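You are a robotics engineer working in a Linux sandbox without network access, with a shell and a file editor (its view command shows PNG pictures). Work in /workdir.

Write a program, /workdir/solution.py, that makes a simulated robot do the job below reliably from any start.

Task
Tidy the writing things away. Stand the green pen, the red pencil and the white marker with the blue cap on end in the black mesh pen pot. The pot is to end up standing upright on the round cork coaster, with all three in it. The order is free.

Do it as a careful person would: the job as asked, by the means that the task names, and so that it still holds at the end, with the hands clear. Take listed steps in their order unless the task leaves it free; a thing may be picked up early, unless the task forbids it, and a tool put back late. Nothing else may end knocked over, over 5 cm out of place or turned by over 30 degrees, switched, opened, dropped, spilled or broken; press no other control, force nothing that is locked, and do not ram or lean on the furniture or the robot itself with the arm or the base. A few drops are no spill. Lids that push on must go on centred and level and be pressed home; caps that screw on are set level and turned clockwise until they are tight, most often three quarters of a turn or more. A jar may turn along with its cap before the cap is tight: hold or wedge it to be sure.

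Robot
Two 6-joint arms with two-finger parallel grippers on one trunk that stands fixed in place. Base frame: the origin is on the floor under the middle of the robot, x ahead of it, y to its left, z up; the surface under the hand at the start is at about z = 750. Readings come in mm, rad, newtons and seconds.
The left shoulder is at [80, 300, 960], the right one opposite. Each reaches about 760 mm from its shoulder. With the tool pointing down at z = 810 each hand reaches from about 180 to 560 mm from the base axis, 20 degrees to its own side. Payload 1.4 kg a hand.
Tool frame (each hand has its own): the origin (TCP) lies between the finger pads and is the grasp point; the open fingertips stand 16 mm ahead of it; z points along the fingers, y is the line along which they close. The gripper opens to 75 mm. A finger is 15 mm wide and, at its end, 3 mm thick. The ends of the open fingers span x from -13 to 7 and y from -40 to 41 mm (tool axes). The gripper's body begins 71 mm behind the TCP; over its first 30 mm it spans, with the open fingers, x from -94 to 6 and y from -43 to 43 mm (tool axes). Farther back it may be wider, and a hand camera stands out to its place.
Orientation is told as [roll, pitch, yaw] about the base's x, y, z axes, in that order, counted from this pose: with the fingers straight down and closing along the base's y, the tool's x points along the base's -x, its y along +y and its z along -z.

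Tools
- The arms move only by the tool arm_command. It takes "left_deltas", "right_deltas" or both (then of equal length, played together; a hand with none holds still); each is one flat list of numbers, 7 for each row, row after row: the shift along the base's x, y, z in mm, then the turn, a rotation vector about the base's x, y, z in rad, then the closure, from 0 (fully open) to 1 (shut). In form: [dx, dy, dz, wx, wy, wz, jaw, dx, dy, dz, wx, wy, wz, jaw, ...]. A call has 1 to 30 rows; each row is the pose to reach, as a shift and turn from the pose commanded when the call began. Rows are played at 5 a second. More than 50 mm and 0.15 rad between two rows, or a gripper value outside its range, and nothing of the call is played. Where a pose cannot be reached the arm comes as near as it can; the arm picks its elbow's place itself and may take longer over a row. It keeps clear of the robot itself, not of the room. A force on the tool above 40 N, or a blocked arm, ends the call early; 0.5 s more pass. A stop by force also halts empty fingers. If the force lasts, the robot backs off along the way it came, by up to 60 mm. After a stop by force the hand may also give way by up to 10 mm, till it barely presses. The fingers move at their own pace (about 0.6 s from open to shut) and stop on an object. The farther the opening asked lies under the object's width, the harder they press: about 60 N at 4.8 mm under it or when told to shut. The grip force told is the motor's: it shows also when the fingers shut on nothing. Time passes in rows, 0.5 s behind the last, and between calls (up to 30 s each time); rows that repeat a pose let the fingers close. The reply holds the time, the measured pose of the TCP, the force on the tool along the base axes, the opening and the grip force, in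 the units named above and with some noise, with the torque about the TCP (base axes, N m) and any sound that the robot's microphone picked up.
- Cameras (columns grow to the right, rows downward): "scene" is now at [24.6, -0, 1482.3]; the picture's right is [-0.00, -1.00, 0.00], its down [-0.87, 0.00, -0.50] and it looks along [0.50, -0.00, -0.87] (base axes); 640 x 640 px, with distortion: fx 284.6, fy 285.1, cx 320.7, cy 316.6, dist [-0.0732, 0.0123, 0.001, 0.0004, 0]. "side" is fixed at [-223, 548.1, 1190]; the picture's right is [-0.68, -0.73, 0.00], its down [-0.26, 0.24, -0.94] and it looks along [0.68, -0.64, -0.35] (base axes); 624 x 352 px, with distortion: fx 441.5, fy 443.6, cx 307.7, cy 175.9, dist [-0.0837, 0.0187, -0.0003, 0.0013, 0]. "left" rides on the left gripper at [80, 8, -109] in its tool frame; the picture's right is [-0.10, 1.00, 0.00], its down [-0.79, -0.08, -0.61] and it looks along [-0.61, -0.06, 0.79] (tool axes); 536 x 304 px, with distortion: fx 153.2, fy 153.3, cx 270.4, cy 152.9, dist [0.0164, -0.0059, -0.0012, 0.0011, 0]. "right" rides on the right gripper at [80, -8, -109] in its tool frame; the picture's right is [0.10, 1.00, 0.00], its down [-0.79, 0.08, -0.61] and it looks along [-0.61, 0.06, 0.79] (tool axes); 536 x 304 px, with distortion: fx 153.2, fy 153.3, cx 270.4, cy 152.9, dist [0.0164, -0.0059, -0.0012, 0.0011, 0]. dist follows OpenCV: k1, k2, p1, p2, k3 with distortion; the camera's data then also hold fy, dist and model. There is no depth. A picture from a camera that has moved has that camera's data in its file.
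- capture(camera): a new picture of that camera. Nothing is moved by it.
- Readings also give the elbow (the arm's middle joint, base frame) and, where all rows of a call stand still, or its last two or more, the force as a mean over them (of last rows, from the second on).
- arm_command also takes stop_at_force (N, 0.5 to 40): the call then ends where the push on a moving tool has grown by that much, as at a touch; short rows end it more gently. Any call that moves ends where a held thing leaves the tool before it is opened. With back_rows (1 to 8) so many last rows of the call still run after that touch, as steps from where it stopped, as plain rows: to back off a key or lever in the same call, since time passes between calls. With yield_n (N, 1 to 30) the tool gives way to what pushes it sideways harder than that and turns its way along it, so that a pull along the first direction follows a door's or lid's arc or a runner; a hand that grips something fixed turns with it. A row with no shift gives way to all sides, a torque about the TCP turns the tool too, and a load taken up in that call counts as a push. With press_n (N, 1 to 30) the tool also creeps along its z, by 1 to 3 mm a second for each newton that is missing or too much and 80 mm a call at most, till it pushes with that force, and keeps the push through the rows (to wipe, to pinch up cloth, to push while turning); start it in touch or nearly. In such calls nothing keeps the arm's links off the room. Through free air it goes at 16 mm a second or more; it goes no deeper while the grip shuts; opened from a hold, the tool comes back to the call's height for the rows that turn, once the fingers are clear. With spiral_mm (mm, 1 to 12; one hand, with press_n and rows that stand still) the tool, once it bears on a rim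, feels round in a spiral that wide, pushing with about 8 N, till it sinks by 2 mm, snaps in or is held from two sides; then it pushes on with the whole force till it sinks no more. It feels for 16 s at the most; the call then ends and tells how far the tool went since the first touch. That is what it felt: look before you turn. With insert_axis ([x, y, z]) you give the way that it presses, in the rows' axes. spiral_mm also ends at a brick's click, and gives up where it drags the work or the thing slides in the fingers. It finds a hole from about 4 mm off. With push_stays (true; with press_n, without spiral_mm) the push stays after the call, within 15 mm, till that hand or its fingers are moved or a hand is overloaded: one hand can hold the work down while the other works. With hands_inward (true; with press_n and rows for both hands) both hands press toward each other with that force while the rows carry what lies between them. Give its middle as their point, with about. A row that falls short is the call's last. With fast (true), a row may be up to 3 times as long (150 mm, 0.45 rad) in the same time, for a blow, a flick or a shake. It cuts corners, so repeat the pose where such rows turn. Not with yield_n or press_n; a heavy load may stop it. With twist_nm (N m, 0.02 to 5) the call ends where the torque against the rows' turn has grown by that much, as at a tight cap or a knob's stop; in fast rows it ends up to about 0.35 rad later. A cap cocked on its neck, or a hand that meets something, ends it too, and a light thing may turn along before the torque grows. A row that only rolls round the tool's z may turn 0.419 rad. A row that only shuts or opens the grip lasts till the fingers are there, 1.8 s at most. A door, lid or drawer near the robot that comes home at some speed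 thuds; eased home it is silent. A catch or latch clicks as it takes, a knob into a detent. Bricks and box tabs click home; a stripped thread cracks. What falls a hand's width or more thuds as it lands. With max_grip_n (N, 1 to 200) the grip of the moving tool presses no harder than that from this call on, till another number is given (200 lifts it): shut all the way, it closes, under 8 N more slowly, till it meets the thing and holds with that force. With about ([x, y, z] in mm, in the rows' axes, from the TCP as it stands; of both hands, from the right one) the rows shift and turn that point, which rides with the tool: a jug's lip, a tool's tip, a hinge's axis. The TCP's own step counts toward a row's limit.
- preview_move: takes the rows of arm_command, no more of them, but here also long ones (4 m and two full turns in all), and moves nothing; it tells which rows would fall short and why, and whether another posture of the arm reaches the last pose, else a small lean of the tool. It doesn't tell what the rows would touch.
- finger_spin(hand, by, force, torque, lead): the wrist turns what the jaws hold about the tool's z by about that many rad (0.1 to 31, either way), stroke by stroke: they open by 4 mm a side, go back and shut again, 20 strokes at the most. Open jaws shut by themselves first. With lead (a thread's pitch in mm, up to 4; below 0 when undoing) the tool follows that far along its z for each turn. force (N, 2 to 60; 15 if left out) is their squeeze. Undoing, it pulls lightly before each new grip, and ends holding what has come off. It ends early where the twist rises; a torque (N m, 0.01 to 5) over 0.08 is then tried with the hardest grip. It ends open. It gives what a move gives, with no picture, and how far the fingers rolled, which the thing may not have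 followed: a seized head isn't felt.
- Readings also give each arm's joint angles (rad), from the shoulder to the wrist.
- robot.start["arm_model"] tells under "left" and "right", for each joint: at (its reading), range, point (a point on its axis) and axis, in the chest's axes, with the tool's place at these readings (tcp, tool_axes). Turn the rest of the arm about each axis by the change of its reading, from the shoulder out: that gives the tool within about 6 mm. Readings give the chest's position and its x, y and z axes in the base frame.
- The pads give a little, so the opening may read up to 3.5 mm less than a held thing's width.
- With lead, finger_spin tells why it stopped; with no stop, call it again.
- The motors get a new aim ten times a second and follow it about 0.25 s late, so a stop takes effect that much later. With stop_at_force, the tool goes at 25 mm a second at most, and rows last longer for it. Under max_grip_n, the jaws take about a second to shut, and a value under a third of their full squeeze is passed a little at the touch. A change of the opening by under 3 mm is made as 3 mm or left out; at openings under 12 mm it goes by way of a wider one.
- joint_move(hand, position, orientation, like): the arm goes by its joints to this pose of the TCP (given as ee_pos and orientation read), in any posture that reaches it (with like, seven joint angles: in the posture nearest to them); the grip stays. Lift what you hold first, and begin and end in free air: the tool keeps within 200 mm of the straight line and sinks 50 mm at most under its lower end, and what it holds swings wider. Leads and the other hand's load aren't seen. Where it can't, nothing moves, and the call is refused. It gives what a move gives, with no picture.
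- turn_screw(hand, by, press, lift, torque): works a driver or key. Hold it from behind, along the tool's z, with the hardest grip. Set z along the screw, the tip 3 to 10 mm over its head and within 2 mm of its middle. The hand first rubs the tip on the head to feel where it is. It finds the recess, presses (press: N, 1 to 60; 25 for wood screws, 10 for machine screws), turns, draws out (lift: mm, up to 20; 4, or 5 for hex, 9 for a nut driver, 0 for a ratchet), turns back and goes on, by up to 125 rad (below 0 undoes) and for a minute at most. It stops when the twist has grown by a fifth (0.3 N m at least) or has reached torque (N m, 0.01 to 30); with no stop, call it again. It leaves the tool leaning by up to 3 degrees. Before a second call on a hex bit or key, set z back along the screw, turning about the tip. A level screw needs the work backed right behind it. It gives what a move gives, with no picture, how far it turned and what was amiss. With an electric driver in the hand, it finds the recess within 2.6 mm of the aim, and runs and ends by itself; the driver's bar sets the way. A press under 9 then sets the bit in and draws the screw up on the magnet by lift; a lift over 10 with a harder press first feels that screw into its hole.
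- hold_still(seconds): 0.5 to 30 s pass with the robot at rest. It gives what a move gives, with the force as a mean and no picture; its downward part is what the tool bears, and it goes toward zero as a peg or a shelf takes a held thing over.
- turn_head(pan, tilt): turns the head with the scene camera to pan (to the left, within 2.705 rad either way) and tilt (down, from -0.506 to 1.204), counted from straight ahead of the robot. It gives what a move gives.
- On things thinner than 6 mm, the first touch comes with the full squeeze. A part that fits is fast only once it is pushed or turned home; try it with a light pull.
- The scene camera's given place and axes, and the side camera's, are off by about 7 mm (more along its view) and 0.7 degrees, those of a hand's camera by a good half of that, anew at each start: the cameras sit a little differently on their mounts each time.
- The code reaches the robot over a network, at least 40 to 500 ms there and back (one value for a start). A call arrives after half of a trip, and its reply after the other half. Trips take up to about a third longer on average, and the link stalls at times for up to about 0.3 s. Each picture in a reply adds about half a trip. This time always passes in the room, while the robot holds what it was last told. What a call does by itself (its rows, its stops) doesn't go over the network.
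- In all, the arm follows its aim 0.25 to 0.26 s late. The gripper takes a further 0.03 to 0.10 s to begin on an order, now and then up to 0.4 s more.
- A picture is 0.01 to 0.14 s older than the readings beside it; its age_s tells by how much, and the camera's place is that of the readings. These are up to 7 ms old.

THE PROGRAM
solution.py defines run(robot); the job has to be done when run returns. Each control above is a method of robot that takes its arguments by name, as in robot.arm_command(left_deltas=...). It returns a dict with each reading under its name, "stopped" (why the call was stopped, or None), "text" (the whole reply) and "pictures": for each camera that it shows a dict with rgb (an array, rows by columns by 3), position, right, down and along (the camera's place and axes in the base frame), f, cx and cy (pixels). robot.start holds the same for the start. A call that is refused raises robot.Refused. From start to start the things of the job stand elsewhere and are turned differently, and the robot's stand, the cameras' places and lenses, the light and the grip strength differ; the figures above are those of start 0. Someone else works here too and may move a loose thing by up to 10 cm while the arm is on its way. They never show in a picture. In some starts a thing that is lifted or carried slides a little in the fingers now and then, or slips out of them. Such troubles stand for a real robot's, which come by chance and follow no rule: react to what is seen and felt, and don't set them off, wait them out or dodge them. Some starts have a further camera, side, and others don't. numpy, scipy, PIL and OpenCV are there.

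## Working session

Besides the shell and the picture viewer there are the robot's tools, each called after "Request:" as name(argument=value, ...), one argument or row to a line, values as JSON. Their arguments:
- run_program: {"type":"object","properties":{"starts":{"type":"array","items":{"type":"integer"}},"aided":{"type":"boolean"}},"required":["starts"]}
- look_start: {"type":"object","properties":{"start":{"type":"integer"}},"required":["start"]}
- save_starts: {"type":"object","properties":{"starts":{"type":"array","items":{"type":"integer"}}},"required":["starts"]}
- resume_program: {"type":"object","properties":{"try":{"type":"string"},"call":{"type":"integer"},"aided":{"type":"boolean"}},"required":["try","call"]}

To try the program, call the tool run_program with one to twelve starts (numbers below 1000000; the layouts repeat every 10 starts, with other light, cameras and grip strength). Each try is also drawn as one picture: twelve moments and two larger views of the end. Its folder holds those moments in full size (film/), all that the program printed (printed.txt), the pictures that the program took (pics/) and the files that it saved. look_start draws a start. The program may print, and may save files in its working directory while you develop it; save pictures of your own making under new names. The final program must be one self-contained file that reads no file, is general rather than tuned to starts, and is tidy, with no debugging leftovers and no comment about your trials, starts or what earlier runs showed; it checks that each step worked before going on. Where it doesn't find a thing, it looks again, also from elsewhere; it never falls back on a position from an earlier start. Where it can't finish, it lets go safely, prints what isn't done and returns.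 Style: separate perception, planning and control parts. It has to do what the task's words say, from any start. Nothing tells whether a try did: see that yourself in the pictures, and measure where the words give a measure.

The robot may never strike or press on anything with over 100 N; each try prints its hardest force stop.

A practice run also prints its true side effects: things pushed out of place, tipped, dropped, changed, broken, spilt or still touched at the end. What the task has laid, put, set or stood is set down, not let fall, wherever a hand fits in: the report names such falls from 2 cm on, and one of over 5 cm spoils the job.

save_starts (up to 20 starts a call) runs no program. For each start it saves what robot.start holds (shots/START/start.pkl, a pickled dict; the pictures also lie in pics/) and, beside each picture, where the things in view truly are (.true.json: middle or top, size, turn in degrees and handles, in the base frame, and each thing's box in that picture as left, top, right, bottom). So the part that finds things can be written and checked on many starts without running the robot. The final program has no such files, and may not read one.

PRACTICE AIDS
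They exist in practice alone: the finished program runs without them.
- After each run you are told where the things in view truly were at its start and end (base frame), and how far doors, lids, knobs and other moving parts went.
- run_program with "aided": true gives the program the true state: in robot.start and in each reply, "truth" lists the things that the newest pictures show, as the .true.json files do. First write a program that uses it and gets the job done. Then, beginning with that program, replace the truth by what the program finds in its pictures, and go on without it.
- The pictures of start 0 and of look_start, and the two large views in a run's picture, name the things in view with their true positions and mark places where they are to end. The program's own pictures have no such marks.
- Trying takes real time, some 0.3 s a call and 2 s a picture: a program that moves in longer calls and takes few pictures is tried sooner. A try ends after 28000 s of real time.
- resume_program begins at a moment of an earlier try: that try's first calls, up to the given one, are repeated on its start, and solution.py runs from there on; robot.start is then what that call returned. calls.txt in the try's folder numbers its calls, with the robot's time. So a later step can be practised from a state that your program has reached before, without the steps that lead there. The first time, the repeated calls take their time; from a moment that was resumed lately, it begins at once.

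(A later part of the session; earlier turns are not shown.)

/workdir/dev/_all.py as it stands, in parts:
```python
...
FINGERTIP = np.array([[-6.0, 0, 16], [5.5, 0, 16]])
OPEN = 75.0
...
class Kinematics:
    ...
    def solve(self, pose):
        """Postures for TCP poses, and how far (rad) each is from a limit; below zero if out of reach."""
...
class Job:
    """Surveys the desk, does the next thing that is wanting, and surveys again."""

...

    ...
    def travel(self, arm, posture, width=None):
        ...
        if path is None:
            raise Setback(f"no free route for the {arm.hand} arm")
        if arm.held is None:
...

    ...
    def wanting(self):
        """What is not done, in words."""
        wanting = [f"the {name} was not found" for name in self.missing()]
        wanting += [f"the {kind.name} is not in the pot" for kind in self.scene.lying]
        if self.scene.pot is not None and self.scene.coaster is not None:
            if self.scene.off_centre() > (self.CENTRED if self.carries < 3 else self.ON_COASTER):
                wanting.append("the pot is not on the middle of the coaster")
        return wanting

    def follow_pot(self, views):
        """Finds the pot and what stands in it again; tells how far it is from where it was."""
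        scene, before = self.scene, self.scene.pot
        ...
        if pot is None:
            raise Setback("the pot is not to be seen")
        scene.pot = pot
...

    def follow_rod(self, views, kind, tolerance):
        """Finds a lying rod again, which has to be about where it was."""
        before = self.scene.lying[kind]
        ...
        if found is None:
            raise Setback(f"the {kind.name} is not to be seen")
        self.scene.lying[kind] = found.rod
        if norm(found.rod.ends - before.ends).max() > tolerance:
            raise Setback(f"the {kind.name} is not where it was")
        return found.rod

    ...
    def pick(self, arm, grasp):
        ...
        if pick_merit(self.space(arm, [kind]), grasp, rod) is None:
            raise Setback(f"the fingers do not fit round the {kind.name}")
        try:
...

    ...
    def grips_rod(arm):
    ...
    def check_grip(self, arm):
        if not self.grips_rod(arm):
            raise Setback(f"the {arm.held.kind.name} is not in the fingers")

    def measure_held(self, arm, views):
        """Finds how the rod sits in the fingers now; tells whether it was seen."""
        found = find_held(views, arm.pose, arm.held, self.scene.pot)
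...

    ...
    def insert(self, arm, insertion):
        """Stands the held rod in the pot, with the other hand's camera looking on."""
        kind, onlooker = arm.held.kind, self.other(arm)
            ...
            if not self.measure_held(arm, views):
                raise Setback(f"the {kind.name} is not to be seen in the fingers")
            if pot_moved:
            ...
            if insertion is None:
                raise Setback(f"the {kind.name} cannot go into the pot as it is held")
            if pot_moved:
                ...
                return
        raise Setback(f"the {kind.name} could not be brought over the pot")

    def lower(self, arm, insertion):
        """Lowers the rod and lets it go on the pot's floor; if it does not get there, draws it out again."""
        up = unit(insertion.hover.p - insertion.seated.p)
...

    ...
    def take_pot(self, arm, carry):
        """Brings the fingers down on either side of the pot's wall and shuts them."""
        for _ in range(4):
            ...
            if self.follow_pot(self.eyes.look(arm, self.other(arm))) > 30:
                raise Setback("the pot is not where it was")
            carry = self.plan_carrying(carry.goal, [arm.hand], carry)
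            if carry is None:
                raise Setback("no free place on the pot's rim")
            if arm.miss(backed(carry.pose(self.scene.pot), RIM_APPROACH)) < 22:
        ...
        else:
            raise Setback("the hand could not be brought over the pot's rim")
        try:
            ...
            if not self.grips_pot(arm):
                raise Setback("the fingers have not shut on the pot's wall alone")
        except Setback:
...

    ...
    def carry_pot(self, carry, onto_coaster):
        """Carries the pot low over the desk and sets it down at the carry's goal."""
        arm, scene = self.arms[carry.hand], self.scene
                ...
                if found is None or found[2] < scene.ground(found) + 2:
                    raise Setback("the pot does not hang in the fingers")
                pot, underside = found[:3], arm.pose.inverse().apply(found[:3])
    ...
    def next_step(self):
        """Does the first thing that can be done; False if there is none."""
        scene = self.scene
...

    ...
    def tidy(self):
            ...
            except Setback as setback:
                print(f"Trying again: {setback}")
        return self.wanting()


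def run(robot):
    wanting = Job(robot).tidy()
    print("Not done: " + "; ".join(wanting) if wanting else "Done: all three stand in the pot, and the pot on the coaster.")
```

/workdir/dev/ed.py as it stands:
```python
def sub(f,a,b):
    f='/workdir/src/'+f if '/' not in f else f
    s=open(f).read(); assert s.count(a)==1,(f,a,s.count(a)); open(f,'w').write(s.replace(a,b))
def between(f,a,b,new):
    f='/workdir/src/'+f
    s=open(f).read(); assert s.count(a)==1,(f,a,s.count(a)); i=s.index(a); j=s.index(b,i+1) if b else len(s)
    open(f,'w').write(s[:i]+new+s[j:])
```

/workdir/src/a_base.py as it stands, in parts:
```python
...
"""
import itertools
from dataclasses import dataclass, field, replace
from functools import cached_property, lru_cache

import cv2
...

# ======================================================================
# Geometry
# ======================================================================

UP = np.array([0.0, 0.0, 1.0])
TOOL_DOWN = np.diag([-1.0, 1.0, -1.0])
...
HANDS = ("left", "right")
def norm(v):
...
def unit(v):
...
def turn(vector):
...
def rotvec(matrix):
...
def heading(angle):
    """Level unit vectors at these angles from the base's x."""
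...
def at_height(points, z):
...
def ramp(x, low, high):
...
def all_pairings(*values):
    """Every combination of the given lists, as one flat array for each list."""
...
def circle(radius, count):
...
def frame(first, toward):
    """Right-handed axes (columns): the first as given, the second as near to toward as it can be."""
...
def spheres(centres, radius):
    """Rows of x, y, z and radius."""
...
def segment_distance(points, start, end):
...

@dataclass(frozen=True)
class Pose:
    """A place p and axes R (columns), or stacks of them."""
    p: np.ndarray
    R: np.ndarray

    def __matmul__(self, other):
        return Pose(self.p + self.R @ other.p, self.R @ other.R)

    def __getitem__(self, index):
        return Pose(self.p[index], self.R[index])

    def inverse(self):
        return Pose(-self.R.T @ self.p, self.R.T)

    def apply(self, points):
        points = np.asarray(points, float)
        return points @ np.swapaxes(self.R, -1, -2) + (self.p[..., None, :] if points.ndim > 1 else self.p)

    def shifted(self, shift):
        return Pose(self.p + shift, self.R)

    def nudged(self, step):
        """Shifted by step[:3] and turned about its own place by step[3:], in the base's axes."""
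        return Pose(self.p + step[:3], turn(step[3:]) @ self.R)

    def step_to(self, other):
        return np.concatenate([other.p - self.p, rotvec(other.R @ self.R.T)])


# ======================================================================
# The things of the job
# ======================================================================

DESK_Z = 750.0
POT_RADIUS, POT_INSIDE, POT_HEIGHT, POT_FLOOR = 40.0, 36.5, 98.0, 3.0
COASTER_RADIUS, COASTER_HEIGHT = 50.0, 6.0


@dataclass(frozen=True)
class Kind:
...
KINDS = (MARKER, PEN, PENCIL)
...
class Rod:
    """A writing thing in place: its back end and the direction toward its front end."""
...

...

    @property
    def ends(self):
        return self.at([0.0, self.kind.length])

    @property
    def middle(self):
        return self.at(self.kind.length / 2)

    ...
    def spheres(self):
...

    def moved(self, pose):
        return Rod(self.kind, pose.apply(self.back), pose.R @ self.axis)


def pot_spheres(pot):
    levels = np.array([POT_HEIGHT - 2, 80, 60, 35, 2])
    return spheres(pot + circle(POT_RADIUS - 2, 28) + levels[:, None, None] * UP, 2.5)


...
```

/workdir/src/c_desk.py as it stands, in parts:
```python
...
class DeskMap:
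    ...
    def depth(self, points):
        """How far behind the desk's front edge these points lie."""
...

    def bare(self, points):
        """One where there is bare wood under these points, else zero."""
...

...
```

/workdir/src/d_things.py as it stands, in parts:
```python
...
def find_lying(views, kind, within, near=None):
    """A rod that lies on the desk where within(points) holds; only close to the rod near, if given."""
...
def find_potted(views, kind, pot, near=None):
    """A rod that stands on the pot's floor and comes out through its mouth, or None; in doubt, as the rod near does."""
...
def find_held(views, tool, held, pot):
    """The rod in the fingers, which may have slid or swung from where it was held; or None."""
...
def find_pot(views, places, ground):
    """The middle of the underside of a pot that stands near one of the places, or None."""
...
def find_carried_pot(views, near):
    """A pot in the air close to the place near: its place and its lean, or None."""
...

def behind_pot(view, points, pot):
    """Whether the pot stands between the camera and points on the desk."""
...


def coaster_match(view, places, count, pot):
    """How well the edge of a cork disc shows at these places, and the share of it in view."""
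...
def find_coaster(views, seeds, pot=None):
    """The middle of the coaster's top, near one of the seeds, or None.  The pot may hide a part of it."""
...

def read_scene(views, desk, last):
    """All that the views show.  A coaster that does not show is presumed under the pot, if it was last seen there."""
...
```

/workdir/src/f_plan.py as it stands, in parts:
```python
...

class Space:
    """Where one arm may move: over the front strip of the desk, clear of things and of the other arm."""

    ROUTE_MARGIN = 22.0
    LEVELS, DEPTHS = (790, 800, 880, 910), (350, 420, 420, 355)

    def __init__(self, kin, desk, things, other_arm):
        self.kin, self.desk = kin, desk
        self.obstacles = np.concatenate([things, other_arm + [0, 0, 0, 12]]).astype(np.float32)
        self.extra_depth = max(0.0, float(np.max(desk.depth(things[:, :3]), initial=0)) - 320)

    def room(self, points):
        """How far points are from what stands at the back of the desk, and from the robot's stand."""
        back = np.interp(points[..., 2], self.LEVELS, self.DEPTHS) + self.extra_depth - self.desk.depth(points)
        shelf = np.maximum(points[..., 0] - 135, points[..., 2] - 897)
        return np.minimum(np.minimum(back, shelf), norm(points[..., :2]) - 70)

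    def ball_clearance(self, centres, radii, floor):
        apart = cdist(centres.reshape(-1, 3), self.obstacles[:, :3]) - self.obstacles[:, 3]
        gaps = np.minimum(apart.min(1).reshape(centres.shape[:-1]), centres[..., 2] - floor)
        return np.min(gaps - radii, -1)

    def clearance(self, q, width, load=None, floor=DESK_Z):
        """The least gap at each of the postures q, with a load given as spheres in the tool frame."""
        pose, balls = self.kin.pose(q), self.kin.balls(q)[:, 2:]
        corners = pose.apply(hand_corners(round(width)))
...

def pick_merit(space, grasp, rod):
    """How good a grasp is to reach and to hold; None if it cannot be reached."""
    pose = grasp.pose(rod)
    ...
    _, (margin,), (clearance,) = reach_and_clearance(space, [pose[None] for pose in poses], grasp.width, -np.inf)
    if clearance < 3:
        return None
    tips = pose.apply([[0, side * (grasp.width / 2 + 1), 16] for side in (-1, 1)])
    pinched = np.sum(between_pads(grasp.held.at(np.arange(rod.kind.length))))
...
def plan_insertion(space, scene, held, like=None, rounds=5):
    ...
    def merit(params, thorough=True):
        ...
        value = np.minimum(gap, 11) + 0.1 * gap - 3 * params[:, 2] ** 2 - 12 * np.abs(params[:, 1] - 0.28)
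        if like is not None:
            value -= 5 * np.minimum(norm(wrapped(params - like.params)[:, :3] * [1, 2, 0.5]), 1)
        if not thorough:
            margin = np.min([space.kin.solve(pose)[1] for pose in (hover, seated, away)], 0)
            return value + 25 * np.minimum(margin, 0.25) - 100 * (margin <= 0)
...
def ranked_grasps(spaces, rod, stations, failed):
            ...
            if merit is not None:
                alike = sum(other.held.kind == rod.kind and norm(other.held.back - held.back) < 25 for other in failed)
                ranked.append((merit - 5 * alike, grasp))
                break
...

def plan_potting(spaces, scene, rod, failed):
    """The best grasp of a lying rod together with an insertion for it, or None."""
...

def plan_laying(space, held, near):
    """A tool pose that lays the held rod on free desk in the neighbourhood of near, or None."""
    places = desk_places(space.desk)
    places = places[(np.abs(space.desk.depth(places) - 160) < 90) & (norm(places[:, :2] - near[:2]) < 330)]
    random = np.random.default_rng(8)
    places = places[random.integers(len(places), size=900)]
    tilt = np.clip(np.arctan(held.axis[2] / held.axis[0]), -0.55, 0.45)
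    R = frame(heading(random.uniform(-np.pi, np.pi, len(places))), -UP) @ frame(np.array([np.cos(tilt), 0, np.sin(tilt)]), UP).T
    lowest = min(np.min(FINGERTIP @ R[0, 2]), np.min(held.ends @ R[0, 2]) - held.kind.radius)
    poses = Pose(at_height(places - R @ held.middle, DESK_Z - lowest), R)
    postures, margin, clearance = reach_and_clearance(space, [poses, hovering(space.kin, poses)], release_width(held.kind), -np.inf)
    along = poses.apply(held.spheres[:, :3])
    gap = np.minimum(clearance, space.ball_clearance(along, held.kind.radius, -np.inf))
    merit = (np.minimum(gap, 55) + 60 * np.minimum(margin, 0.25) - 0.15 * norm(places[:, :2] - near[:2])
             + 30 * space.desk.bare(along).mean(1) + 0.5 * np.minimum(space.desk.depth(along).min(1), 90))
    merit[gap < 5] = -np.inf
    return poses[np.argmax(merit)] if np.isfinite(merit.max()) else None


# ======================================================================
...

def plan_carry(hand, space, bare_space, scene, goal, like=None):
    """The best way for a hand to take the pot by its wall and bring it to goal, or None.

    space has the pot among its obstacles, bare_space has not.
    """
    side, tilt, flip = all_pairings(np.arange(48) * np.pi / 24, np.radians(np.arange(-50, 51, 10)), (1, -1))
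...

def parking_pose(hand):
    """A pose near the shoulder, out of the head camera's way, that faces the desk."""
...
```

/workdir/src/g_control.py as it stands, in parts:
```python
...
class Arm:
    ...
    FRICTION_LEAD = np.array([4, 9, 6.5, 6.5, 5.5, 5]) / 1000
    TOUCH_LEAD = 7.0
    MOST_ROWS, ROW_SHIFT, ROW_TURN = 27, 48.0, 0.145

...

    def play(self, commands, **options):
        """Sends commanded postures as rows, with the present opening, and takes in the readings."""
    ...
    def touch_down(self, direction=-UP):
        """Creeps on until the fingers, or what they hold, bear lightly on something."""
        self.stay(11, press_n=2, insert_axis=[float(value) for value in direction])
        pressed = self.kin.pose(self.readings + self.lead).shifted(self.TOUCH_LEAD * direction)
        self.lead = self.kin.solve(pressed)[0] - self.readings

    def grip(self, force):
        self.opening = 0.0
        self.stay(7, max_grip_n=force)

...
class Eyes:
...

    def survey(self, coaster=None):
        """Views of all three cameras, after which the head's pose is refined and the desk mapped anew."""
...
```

```bash
cd /workdir/dev && cp -r ../src ../dev/src_v1 && cat > e1.py <<'EOF'
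from ed import *
# ---- scene
sub('a_base.py','''    levels = np.array([POT_HEIGHT - 2, 80, 60, 35, 2])
''','''    levels = np.array([POT_HEIGHT - 2, 84, 70, 56, 42, 28, 15, 4])
''')
between('a_base.py','@dataclass\nclass Scene:',None,'''@dataclass
class Scene:
    """What is known of the desk.

    The pot is given by the middle of its underside, the coaster by that of its top.
    Presumed names the things that did not show, and are taken to be hidden in or under the pot as before.
    """
    pot: np.ndarray = None
    coaster: np.ndarray = None
    lying: dict = field(default_factory=dict)
    potted: dict = field(default_factory=dict)
    presumed: set = field(default_factory=set)

    def missing(self):
        found = {"pot": self.pot is not None, "coaster": self.coaster is not None}
        found.update({kind.name: kind in self.lying or kind in self.potted for kind in KINDS})
        return [name for name in found if not found[name]]

    def off_centre(self):
        return norm(self.pot[:2] - self.coaster[:2])

    def ground(self, places):
        """The level at which the pot would stand at these places."""
        if self.coaster is None:
            return np.full(np.shape(places)[:-1], DESK_Z)
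        return DESK_Z + COASTER_HEIGHT * ramp(norm(places[..., :2] - self.coaster[:2]), 92, 48)

    def room_for_pot(self, places):
        """How far the pot would be from the nearest lying rod at these places."""
        gaps = [rod.distance(places) - rod.kind.radius - POT_RADIUS for rod in self.lying.values()]
        return np.min([np.full(np.shape(places)[:-1], 100.0)] + gaps, 0)

    def move_pot(self, place):
        self.potted = {kind: rod.shifted(place - self.pot) for kind, rod in self.potted.items()}
        self.pot = place

    def obstacles(self, without=()):
        """The things as spheres, but for the rods or the "pot" named, and a coaster under such a rod."""
        parts = [np.empty((0, 4))] + [rod.spheres for kind, rod in self.lying.items() if kind not in without]
        taken = [rod for kind, rod in self.lying.items() if kind in without]
        if self.coaster is not None and all(rod.distance(self.coaster) > COASTER_RADIUS + 5 for rod in taken):
            parts.append(spheres(self.coaster - 3 * UP + np.r_[circle(47, 28), circle(25, 8)], 3))
        if self.pot is not None and "pot" not in without:
            parts += [pot_spheres(self.pot)] + [rod.spheres for rod in self.potted.values()]
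        return np.concatenate(parts)
''')
sub('a_base.py','''    def moved(self, pose):
        return Rod(self.kind, pose.apply(self.back), pose.R @ self.axis)
''','''    def distance(self, points):
        """How far points are from its middle line, seen from above."""
        return segment_distance(points[..., :2], *self.ends[:, :2])

    def moved(self, pose):
        return Rod(self.kind, pose.apply(self.back), pose.R @ self.axis)

    def shifted(self, shift):
        return Rod(self.kind, self.back + shift, self.axis)
''')
# ---- perception
between('d_things.py','def behind_pot(','def coaster_match','''def behind_pot(view, points, pot, height=POT_HEIGHT):
    """Whether the pot, if it had this height, would stand between the camera and points on the desk."""
    sight = view.pose.p - points
    foot, mouth = (points + sight * np.maximum(level - points[..., 2:], 0) / sight[..., 2:]
                   for level in (pot[2], pot[2] + height))
    return segment_distance(pot[:2], foot[..., :2], mouth[..., :2]) < POT_RADIUS + 2


''')
between('d_things.py','def read_scene(',None,'''def mirage(lying, views, pot):
    """Whether what seems a lying rod may be one in the pot, seen against the desk."""
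    order = np.argsort(lying.seen)
    confirmed = len(views) > 1 and lying.seen[order[-2]] > 12
    in_line = behind_pot(views[order[-1]], lying.rod.middle, pot, lying.rod.kind.length)
    return lying.rod.distance(pot) < POT_RADIUS - 8 or (in_line and not confirmed)


def read_scene(views, desk, last):
    """All that the views show, and what has to be presumed from the last scene."""
    pot = find_pot(views, desk_places(desk), last.ground)
    scene = Scene(coaster=find_coaster(views, desk_places(desk), pot))
    if pot is not None:
        if scene.coaster is None and last.coaster is not None and norm(pot - last.coaster) < COASTER_RADIUS:
            scene.coaster = last.coaster
            scene.presumed.add("coaster")
        pot = scene.pot = find_pot(views, places_around(pot, 10, 2), scene.ground)
    for kind in KINDS:
        lying, potted = find_lying(views, kind, lambda points: within_reach(desk, points)), None
        if pot is not None:
            lying = None if lying and mirage(lying, views, pot) else lying
            potted = find_potted(views, kind, pot)
        if potted and not (lying and lying.score > potted.score):
            scene.potted[kind] = potted.rod
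        elif lying:
            scene.lying[kind] = lying.rod
        elif pot is not None and kind in last.potted:
            scene.potted[kind] = last.potted[kind].shifted(pot - last.pot)
            scene.presumed.add(kind.name)
    return scene
''')
sub('c_desk.py','''    def bare(self, points):''','''    def sideways(self, points):
        """Where along the desk's front edge these points lie."""
        return points @ np.cross(UP, self.inward)

    def bare(self, points):''')
# ---- planning
between('f_plan.py','class Space:','    def ball_clearance','''class Space:
    """Where one arm may move: over the front strip of the desk, clear of things and of the other arm.

    How deep the strip is depends on the level; to the sides of the job's things it narrows.
    """

    ROUTE_MARGIN = 22.0
    LEVELS, DEPTHS, SIDE_DEPTH = (790, 800, 880, 910), (350, 420, 420, 355), 300

    def __init__(self, kin, desk, scene, other_arm, without=()):
        self.kin, self.desk = kin, desk
        self.obstacles = np.concatenate([scene.obstacles(without), other_arm + [0, 0, 0, 12]]).astype(np.float32)
        things = scene.obstacles()[:, :3]
        self.depths = np.clip(np.max(desk.depth(things), initial=0) + 30, self.DEPTHS, (420, *self.DEPTHS[1:]))
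        self.span = np.percentile(desk.sideways(things), (0, 100)) + (-40, 40) if len(things) else (-np.inf, np.inf)

    def room(self, points):
        """How far points are from what stands at the back of the desk, and from the robot's stand."""
        sideways = self.desk.sideways(points)
        narrowed = np.maximum(max(self.DEPTHS) - np.abs(sideways - np.clip(sideways, *self.span)), self.SIDE_DEPTH)
        back = np.minimum(np.interp(points[..., 2], self.LEVELS, self.depths), narrowed) - self.desk.depth(points)
        shelf = np.maximum(points[..., 0] - 135, points[..., 2] - 897)
        return np.minimum(np.minimum(back, shelf), norm(points[..., :2]) - 70)

''')
sub('f_plan.py','''    if clearance < 3:
        return None
    tips''','''    swept = straight(pose, poses[-1], 5).apply(grasp.held.spheres[:, :3])
    gaps = space.ball_clearance(swept, rod.kind.radius, -np.inf)
    if clearance < 3 or gaps.min() < min(gaps[0], 12) - 4:
        return None
    tips''')
sub('f_plan.py','''                alike = sum(other.held.kind == rod.kind and norm(other.held.back - held.back) < 25 for other in failed)
                ranked.append((merit - 5 * alike, grasp))''','''                alike = sum(other.hand == hand and norm(other.held.back - held.back) < 40 for other in failed)
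                ranked.append((merit - 3 * alike ** 2, grasp))''')
between('f_plan.py','def plan_laying(','''

# ======================================================================
# Planning: carrying''','''def plan_laying(space, held, near):
    """Tool poses that lay the held rod on free desk in the neighbourhood of near; the best first."""
    places = desk_places(space.desk)
    places = places[(np.abs(space.desk.depth(places) - 160) < 90) & (norm(places[:, :2] - near[:2]) < 400)]
    random = np.random.default_rng(8)
    places = places[random.integers(len(places), size=1200)]
    tilt = np.clip(np.arctan(held.axis[2] / held.axis[0]), -0.55, 0.45)
    in_tool = frame(np.array([np.cos(tilt), 0, np.sin(tilt)]), UP)
    R = frame(heading(random.uniform(-np.pi, np.pi, len(places))), -UP) @ in_tool.T
    lowest = min(np.min(FINGERTIP @ R[0, 2]), np.min(held.ends @ R[0, 2]) - held.kind.radius)
    poses = Pose(at_height(places - R @ held.middle, DESK_Z - lowest), R)
    passed = [poses, hovering(space.kin, poses)]
    _, margin, clearance = reach_and_clearance(space, passed, release_width(held.kind), -np.inf)
    along = poses.apply(held.spheres[:, :3])
    gap = np.minimum(clearance, space.ball_clearance(along, held.kind.radius, -np.inf))
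    merit = (np.minimum(gap, 55) + 60 * np.minimum(margin, 0.25) - 0.15 * norm(places[:, :2] - near[:2])
             + 30 * space.desk.bare(along).mean(1) + 0.5 * np.minimum(space.desk.depth(along).min(1), 90))
    return [poses[k] for k in np.argsort(-merit) if gap[k] > 5]
''')
sub('f_plan.py','''def plan_carry(hand, space, bare_space, scene, goal, like=None):
    """The best way for a hand to take the pot by its wall and bring it to goal, or None.

    space has the pot among its obstacles, bare_space has not.
    """''','''def staging_places(desk, scene):
    """Some free places for the pot, apart from each other and well within both hands' reach; the best first."""
    places = desk_places(desk)[::7]
    places = places[(np.abs(desk.depth(places) - 165) < 85) & (norm(places - scene.pot) > 70)]
    gap = scene.room_for_pot(places)
    if scene.coaster is not None:
        gap = np.minimum(gap, norm(places - scene.coaster) - COASTER_RADIUS - POT_RADIUS + 30)
    merit = np.minimum(gap, 80) + 40 * desk.bare(places) - 0.25 * norm(places[:, :2] - [380, 0])
    taken = []
    for place in places[gap > 35][np.argsort(-merit[gap > 35])]:
        if len(taken) < 8 and all(norm(place - other) > 80 for other in taken):
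            taken.append(place)
    return taken


def plan_carry(hand, space, bare_space, scene, goal, failed, like=None):
    """The best way for a hand to take the pot by its wall and bring it to goal, or None.

    space has the pot among its obstacles, bare_space has not.  Grips like those of failed carries count less.
    """''')
sub('f_plan.py','''    if like is not None:
        merit -= 8 * np.minimum(norm(rotvec(R @ like.grip.R.T)), 1)
''','''    if like is not None:
        merit -= 8 * np.minimum(norm(rotvec(R @ like.grip.R.T)), 1)
    merit -= 3 * sum(norm(grips.p - other.grip.p) < 25 for other in failed if other.hand == hand) ** 2
''')
between('f_plan.py','def parking_pose(',None,'''def plan_parking(hand, space):
    """A posture near the shoulder, out of the head camera's way, in which the hand faces the desk."""
    side = 1 if hand == "left" else -1
    back, inward = all_pairings(np.arange(0, 121, 20.0), np.arange(0, 101, 20.0))
    places = np.column_stack([280 - back, side * (310 - inward), np.full_like(back, 985)])
    poses = Pose(places, np.tile(turn([-0.35 * side, -0.22, 0]) @ TOOL_DOWN, (len(places), 1, 1)))
    (postures,), _, clearance = reach_and_clearance(space, [poses], OPEN)
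    return postures[np.argmax(np.minimum(clearance, 10) - 0.2 * np.hypot(back, 1.5 * inward))]
''')
# ---- control
sub('g_control.py','''    TOUCH_LEAD = 7.0
''','')
sub('g_control.py','''        """Creeps on until the fingers, or what they hold, bear lightly on something."""
        self.stay(11, press_n=2, insert_axis=[float(value) for value in direction])
        pressed = self.kin.pose(self.readings + self.lead).shifted(self.TOUCH_LEAD * direction)
''','''        """Creeps on until the fingers, or what they hold, bear lightly on something.

        That leaves the command beyond the touch, the farther the more the arm is stretched.
        """
        self.stay(11, press_n=2, insert_axis=[float(value) for value in direction])
        give = 2 + (norm(self.outward) / 120) ** 2
        pressed = self.kin.pose(self.readings + self.lead).shifted(give * direction)
''')
sub('g_control.py','''    @property
    def load(self):''','''    @property
    def outward(self):
        """The level way from the shoulder to the hand."""
        return at_height(self.pose.p - self.kin.base, 0)

    @property
    def load(self):''')
EOF
python3 e1.py && cat > ../src/h_job.py <<'EOF'


# ======================================================================
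# The job
# ======================================================================

class Job:
    """Surveys the desk, does the next thing that is wanting, and surveys again."""

    MOST_STEPS, MOST_TRIES, MOST_SHIFTS, MOST_STAGINGS, MOST_CARRIES = 30, 6, 2, 3, 3
    ROD_GRIP_N, POT_GRIP_N = 30, 30
    CENTRED, ON_COASTER = 6.0, 10.0
    LANDING_SLIP = 3.5

    def __init__(self, robot):
        self.robot = robot
        self.arms = {hand: Arm(robot, hand) for hand in HANDS}
        self.eyes = Eyes(robot, self.arms)
        self.scene = Scene()
        self.failed = {thing: [] for thing in (*KINDS, "pot")}
        self.shifts, self.stagings, self.carries = Counter(), 0, 0

    # ---- moving about

    def other(self, arm):
        return next(other for other in self.arms.values() if other is not arm)

    def space(self, arm, without=(), keep_off=()):
        """The free space of an arm, with the other where it is and clear of further spheres."""
        other = np.concatenate([self.other(arm).spheres, *keep_off])
        return Space(arm.kin, self.eyes.desk, self.scene, other, without)

    def spaces(self, *without):
        return {hand: self.space(arm, without) for hand, arm in self.arms.items()}

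    def travel(self, arm, postures, width=None):
        """Takes a free route to the first posture that has one, and tells which; empty fingers go to width."""
        width = arm.width if width is None else width
        for index, posture in enumerate(postures):
            path = self.space(arm).route(arm.posture, posture, max(width, arm.width), arm.load)
            if path is not None:
                arm.opening = width if arm.held is None else arm.opening
                arm.follow(path, BRISK if arm.held is None else LADEN)
                return index
        raise NoRoute(f"no free route for the {arm.hand} arm")

    def go_to(self, arm, pose, width=None):
        self.travel(arm, [arm.kin.solve(pose)[0]], width)

    def park(self, arm):
        posture = plan_parking(arm.hand, self.space(arm))
        if arm.miss(arm.kin.pose(posture)) > 35:
            self.travel(arm, [posture])
        if arm.opening < OPEN - 3:
            arm.open(OPEN)

    def park_both(self):
        """Parks the arms in whichever order is free."""
        first, second = self.arms.values()
        with suppress(NoRoute):
            self.park(first)
        self.park(second)
        self.park(first)

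    def watch(self, arm, targets, worker_poses=(), distance=250.0):
        """Brings a hand's camera to where it sees the targets and is clear of the other arm at its poses."""
        worker = self.other(arm)
        covers = [worker.kin.spheres(worker.kin.solve(pose)[0], 30) for pose in worker_poses] or [worker.spheres]
        space = self.space(arm, keep_off=covers)
        postures = plan_lookout(space, arm.model.mount, arm.half_field, targets, covers[-1], arm.posture, distance)
        with suppress(NoRoute):
            self.travel(arm, postures[:3], OPEN)

    # ---- looking

    def survey(self):
        """Reads the whole desk with the arms out of the way; looks from elsewhere for what does not show."""
        self.park_both()
        views, last = self.eyes.survey(self.scene.coaster), self.scene
        self.scene = read_scene(views, self.eyes.desk, last)
        for arm, targets in self.search_places():
            self.watch(arm, targets)
            views += self.eyes.look(arm)[:-1]
            self.scene = read_scene(views, self.eyes.desk, last)
            self.park(arm)

    def search_places(self):
        """Arms and what they are to look at, for as long as something does not show."""
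        desk = self.eyes.desk
        for arm in self.arms.values():
            if self.scene.pot is not None and (self.scene.missing() or self.scene.presumed):
                yield arm, pot_outline(self.scene.pot)
        for sideways in (130, -130, 330, -330):
            if self.scene.missing():
                place = desk_places(desk).mean(0) + sideways * np.cross(UP, desk.inward)
                yield self.arms["left" if place[1] > 0 else "right"], places_around(place, 70, 70)

    def wanting(self):
        """What is not done, in words."""
        scene = self.scene
        wanting = [f"the {name} was not found" for name in scene.missing()]
        wanting += [f"the {kind.name} is not in the pot" for kind in scene.lying]
        if self.pot_astray():
            wanting.append("the pot is not on the middle of the coaster")
        return wanting

    def pot_astray(self):
        scene, allowed = self.scene, self.CENTRED if self.carries < self.MOST_CARRIES else self.ON_COASTER
        return scene.pot is not None and scene.coaster is not None and scene.off_centre() > allowed

    def follow_pot(self, views):
        """Finds the pot and what stands in it again; tells how far it is from where it was."""
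        scene, before = self.scene, self.scene.pot
        pot = find_pot(views, places_around(before, 150, 4), scene.ground)
        if pot is None:
            raise Setback("the pot is not to be seen")
        scene.move_pot(pot)
        for kind, rod in scene.potted.items():
            found = find_potted(views, kind, pot, rod)
            scene.potted[kind] = found.rod if found else rod
        return norm(pot - before)

    def follow_rod(self, views, kind, tolerance):
        """Finds a lying rod again, which has to be about where it was."""
        before = self.scene.lying[kind]
        found = find_lying(views, kind, lambda points: within_reach(self.eyes.desk, points), before)
        if found is None:
            raise Setback(f"the {kind.name} is not to be seen")
        self.scene.lying[kind] = found.rod
        if norm(found.rod.ends - before.ends).max() > tolerance:
            raise Setback(f"the {kind.name} is not where it was")
        return found.rod

    def measure_held(self, arm, views):
        """Finds how the rod sits in the fingers now; tells whether it was seen."""
        found = find_held(views, arm.pose, arm.held, self.scene.pot)
        if found:
            arm.held = found.rod.moved(arm.pose.inverse())
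        return found is not None

    # ---- rods

    def pick(self, arm, grasp):
        kind = grasp.held.kind
        self.go_to(arm, hovering(arm.kin, grasp.pose(self.scene.lying[kind])), grasp.width)
        views = self.eyes.look(arm)
        rod = self.follow_rod(views, kind, 25)
        if pick_merit(self.space(arm, [kind]), grasp, rod, spare=0.0) is None:
            raise Setback(f"the fingers do not fit round the {kind.name}")
        try:
            arm.slide(skimming(grasp.pose(rod), kind))
            view = self.eyes.hand(arm)
            if view:
                rod = self.follow_rod([view], kind, 12)
            arm.slide(grasp.pose(rod).shifted(4 * UP), tolerance=3.0)
            arm.touch_down()
            arm.grip(self.ROD_GRIP_N)
            slid = (arm.pose.inverse().apply(rod.back) - grasp.held.back) @ grasp.held.axis
            arm.held = grasp.held.shifted(slid * grasp.held.axis)
            self.check_grip(arm)
        except Setback:
            arm.open(grasp.width)
            arm.slide(hovering(arm.kin, arm.pose))
            raise
        del self.scene.lying[kind]
        arm.slide(hovering(arm.kin, arm.pose, 40))
        self.check_grip(arm)

    @staticmethod
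    def check_grip(arm):
        if not arm.grips_rod():
            raise Setback(f"the {arm.held.kind.name} is not in the fingers")

    def watch_insertion(self, arm, held, insertion, also=()):
        targets = np.concatenate([pot_outline(self.scene.pot), held.moved(insertion.hover).spheres[::2, :3]])
        self.watch(self.other(arm), targets, (*also, insertion.away, insertion.seated, insertion.hover))

    def insert(self, arm, insertion):
        """Stands the held rod in the pot, with the other hand's camera looking on."""
        kind, onlooker = arm.held.kind, self.other(arm)
        for _ in range(6):
            self.go_to(arm, insertion.hover)
            self.check_grip(arm)
            views = self.eyes.look(onlooker)
            pot_moved = self.follow_pot(views) > 30
            if not self.measure_held(arm, views):
                raise Setback(f"the {kind.name} is not to be seen in the fingers")
            if pot_moved:
                self.park(onlooker)
            insertion = plan_insertion(self.space(arm), self.scene, arm.held, insertion)
            if insertion is None:
                raise Setback(f"the {kind.name} cannot go into the pot as it is held")
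            if pot_moved:
                self.watch_insertion(arm, arm.held, insertion)
            elif arm.miss(insertion.hover) < 22 and self.lower(arm, insertion):
                return
        raise Setback(f"the {kind.name} could not be brought over the pot")

    def lower(self, arm, insertion):
        """Lowers the rod and lets it go on the pot's floor; if it does not get there, draws it out again."""
        up, kind = unit(insertion.hover.p - insertion.seated.p), arm.held.kind
        arm.slide(insertion.hover, tolerance=3.5)
        seated = False
        try:
            arm.slide(insertion.seated.shifted(9 * up))
            self.check_grip(arm)
            views = self.eyes.look(self.other(arm))
            self.follow_pot(views)
            self.measure_held(arm, views)
            foot = min(arm.held.moved(arm.pose).ends - self.scene.pot, key=lambda end: end[2])
            if norm(foot[:2]) < POT_INSIDE + 3 and foot[2] < 30:
                arm.touch_down(-up)
                self.scene.potted[kind], seated = arm.held.moved(arm.pose), True
        finally:
            if seated or not arm.grips_rod():
                arm.open(release_width(kind))
                arm.slide(arm.pose.shifted(insertion.away.p - insertion.seated.p))
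            else:
                arm.slide(insertion.hover)
        return seated

    def lay(self, arm):
        """Lays the held rod on a free part of the desk, toward the pot."""
        with suppress(NoRoute):
            self.park(self.other(arm))
        poses = plan_laying(self.space(arm), arm.held, self.scene.pot)[:40:8]
        pose = poses[self.travel(arm, [arm.kin.solve(hovering(arm.kin, pose, 40))[0] for pose in poses])]
        self.eyes.hand(arm)
        arm.slide(pose.shifted(6 * UP))
        self.put_down(arm)

    @staticmethod
    def put_down(arm):
        arm.touch_down()
        arm.open(release_width(arm.held.kind))
        arm.slide(hovering(arm.kin, arm.pose))

    def pot_rod(self, grasp, insertion):
        arm = self.arms[grasp.hand]
        at_rod = grasp.pose(self.scene.lying[grasp.held.kind])
        self.watch_insertion(arm, grasp.held, insertion, (at_rod, hovering(arm.kin, at_rod)))
        self.pick(arm, grasp)
        self.insert(arm, insertion)

    def shift_rod(self, grasp):
        """Brings a rod that cannot go into the pot from where it lies to a better place."""
        arm = self.arms[grasp.hand]
        self.pick(arm, grasp)
        self.lay(arm)
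        self.shifts[grasp.held.kind] += 1

    # ---- the pot

    def plan_carrying(self, goal, hands=HANDS, like=None):
        spaces, bare_spaces = self.spaces(), self.spaces("pot")
        plans = [plan_carry(hand, spaces[hand], bare_spaces[hand], self.scene, goal, self.failed["pot"], like)
                 for hand in hands]
        return max(filter(None, plans), key=lambda plan: plan.merit, default=None)

    def take_pot(self, arm, carry):
        """Brings the fingers down on either side of the pot's wall and shuts them."""
        for _ in range(4):
            self.go_to(arm, backed(carry.pose(self.scene.pot), RIM_APPROACH), RIM_WIDTH)
            if self.follow_pot(self.eyes.look(arm, self.other(arm))) > 30:
                raise Setback("the pot is not where it was")
            carry = self.plan_carrying(carry.goal, [arm.hand], carry)
            if carry is None:
                raise Setback("no free place on the pot's rim")
            if arm.miss(backed(carry.pose(self.scene.pot), RIM_APPROACH)) < 22:
                break
        else:
            raise Setback("the hand could not be brought over the pot's rim")
        try:
            arm.slide(backed(carry.pose(self.scene.pot), 42))
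            if self.follow_pot(self.eyes.look(arm, self.other(arm))) > 8:
                raise Setback("the pot is not where it was")
            arm.slide(backed(carry.pose(self.scene.pot), 40), tolerance=2.5)
            arm.slide(carry.pose(self.scene.pot), tolerance=3.0)
            arm.grip(self.POT_GRIP_N)
            if not arm.grips_wall():
                raise Setback("the fingers have not shut on the pot's wall alone")
        except Setback:
            self.leave_pot(arm)
            raise
        return carry

    @staticmethod
    def leave_pot(arm):
        arm.open(RIM_WIDTH - 6)
        arm.slide(backed(arm.pose, RIM_APPROACH))

    def carry_pot(self, carry, onto_coaster):
        """Carries the pot low over the desk and sets it down at the carry's goal."""
        arm, scene = self.arms[carry.hand], self.scene
        ends = ((scene.pot, 0), (carry.goal, 1))
        poses = [backed(carry.pose(*end), back) for end in ends for back in (RIM_APPROACH, 0)]
        self.watch(self.other(arm), np.concatenate([pot_outline(carry.goal), pot_outline(scene.pot)[::2]]), poses, 290)
        carry = self.take_pot(arm, carry)
        start, goal, lift = scene.pot, carry.goal, POT_LIFT + 16 * bool(scene.lying)
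        underside = arm.pose.inverse().apply(start)
        try:
            arm.slide(arm.pose.shifted(lift * UP), tolerance=6.0)
            for _ in range(8):
                views = self.eyes.look(arm, self.other(arm))
                found = find_carried_pot(views, arm.pose.apply(underside))
                if found is None or found[2] < scene.ground(found) + 2:
                    raise Setback("the pot does not hang in the fingers")
                pot, lean = found[:3], at_height(found[3:], 0)
                underside = arm.pose.inverse().apply(pot)
                if onto_coaster:
                    seen = find_coaster(views, places_around(goal, 130, 3), pot)
                    goal = scene.coaster = goal if seen is None else seen
                # A leaning pot rights itself under the fingers, and the hand slips outward as it presses.
                aim = goal - 0.7 * POT_HEIGHT * lean - self.LANDING_SLIP * unit(arm.outward)
                to_go = norm((aim - pot)[:2])
                if to_go < 2.5:
                    break
                left = 105 if to_go > 140 else 0
                aim = at_height(aim + left * unit(pot - aim), DESK_Z + lift + POT_RADIUS * norm(lean))
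                R = carry.pose(aim, 1 - left / max(norm(goal - start), 105)).R
                arm.slide(Pose(aim - R @ underside, R), tolerance=2.0 if to_go < 20 else None)
        finally:
            self.set_down(arm, arm.pose.apply(underside))
        self.shifts.clear()
        self.carries += onto_coaster

    def set_down(self, arm, pot):
        """Sets the pot, which hangs at this place, straight down."""
        self.scene.move_pot(at_height(pot, self.scene.ground(pot)))
        try:
            if arm.grips_wall():
                arm.slide(arm.pose.shifted(-max(pot[2] - self.scene.pot[2] - 5, 0) * UP))
                arm.touch_down()
        finally:
            self.leave_pot(arm)

    # ---- the whole

    def attempt(self, thing, step, plan, *details):
        """Does a step with a thing, and remembers the plan if it fails."""
        try:
            step(plan, *details)
        except Setback:
            self.failed[thing].append(plan)
            raise
        return True

    def stage_pot(self):
        """Carries the pot to a free place where both hands get at it; False if that cannot be."""
        if self.stagings >= self.MOST_STAGINGS:
            return False
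        carry = next(filter(None, map(self.plan_carrying, staging_places(self.eyes.desk, self.scene))), None)
        self.stagings += 1
        return carry is not None and self.attempt("pot", self.carry_pot, carry, False)

    def next_step(self):
        """Does the first thing that can be done; False if there is none."""
        scene, failed = self.scene, self.failed
        if scene.pot is None:
            return False
        rods = sorted((rod for kind, rod in scene.lying.items() if len(failed[kind]) < self.MOST_TRIES),
                      key=lambda rod: len(failed[rod.kind]) // 3)
        for rod in rods:
            plan = plan_potting(self.spaces(rod.kind), scene, rod, failed[rod.kind])
            if plan:
                return self.attempt(rod.kind, self.pot_rod, *plan)
        for rod in rods:
            grasp = self.shifts[rod.kind] < self.MOST_SHIFTS and any_grasp(self.spaces(rod.kind), rod, failed[rod.kind])
            if grasp:
                return self.attempt(rod.kind, self.shift_rod, grasp)
        if any(any_grasp(self.spaces(rod.kind, "pot"), rod, []) for rod in rods) and self.stage_pot():
            return True
        if not self.pot_astray() or scene.room_for_pot(scene.coaster) < 3:
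            return False
        carry = self.plan_carrying(scene.coaster)
        if carry:
            return self.attempt("pot", self.carry_pot, carry, True)
        return scene.off_centre() > self.ON_COASTER and self.stage_pot()

    def free_hands(self):
        """Lays down what a hand still holds; straight down, if there is no way to a free place."""
        for arm in self.arms.values():
            if arm.grips_rod():
                try:
                    self.lay(arm)
                except NoRoute:
                    height = np.min(arm.held.moved(arm.pose).ends[:, 2]) - DESK_Z
                    arm.slide(arm.pose.shifted(-max(height - 25, 0) * UP))
                    self.put_down(arm)
            elif arm.held is not None:
                arm.open(release_width(arm.held.kind))

    def tidy(self):
        """Works until all is done or nothing more can be; tells what is wanting."""
        for steps_left in range(self.MOST_STEPS, -1, -1):
            try:
                if self.eyes.desk is None:
                    self.eyes.face_desk()
                self.free_hands()
                self.survey()
                if not (self.wanting() and steps_left > 2 and self.next_step()):
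                    break
            except (Setback, ValueError, np.linalg.LinAlgError, cv2.error) as setback:
                print(f"Trying again: {setback}")
        return self.wanting()


def run(robot):
    wanting = Job(robot).tidy()
    print("Not done: " + "; ".join(wanting) if wanting else "Done: all three stand in the pot, the pot on the coaster.")
EOF
cat > e2.py <<'EOF'
from ed import *
sub('a_base.py','''import itertools
''','''import itertools
from collections import Counter
from contextlib import suppress
''')
sub('g_control.py','''@dataclass(frozen=True)
class Pace:''','''class NoRoute(Setback):
    """An arm has no free way to where it is wanted, and has not moved."""


@dataclass(frozen=True)
class Pace:''')
sub('g_control.py','''    def play(self, commands, **options):''','''    def grips_rod(self):
        return self.held is not None and -4.5 < self.width - 2 * self.held.kind.radius < 4

    def grips_wall(self):
        return 1.0 < self.width < 7.5

    def play(self, commands, **options):''')
sub('g_control.py','''    def survey(self, coaster=None):''','''    def face_desk(self):
        self.robot.turn_head(pan=0.0, tilt=1.05)
        self.survey()

    def survey(self, coaster=None):''')
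sub('f_plan.py','''def pick_merit(space, grasp, rod):
    """How good a grasp is to reach and to hold; None if it cannot be reached."""''','''def pick_merit(space, grasp, rod, spare=3.0):
    """How good a grasp is to reach and to hold; None if it cannot be made and lifted with room to spare."""''')
sub('f_plan.py','''    if clearance < 3 or gaps.min() < min(gaps[0], 12) - 4:''','''    if clearance < spare or gaps.min() < min(gaps[0], 12) - 7 + spare:''')
sub('f_plan.py','''def plan_potting(''','''def any_grasp(spaces, rod, failed):
    """The best grasp anywhere along a lying rod, or None."""
    ranked = ranked_grasps(spaces, rod, np.linspace(*rod.kind.grips, 5), failed)
    return ranked[0][1] if ranked else None


def plan_potting(''')
EOF
python3 e2.py && python3 -c "import lib"
```

```text
(no output)
```

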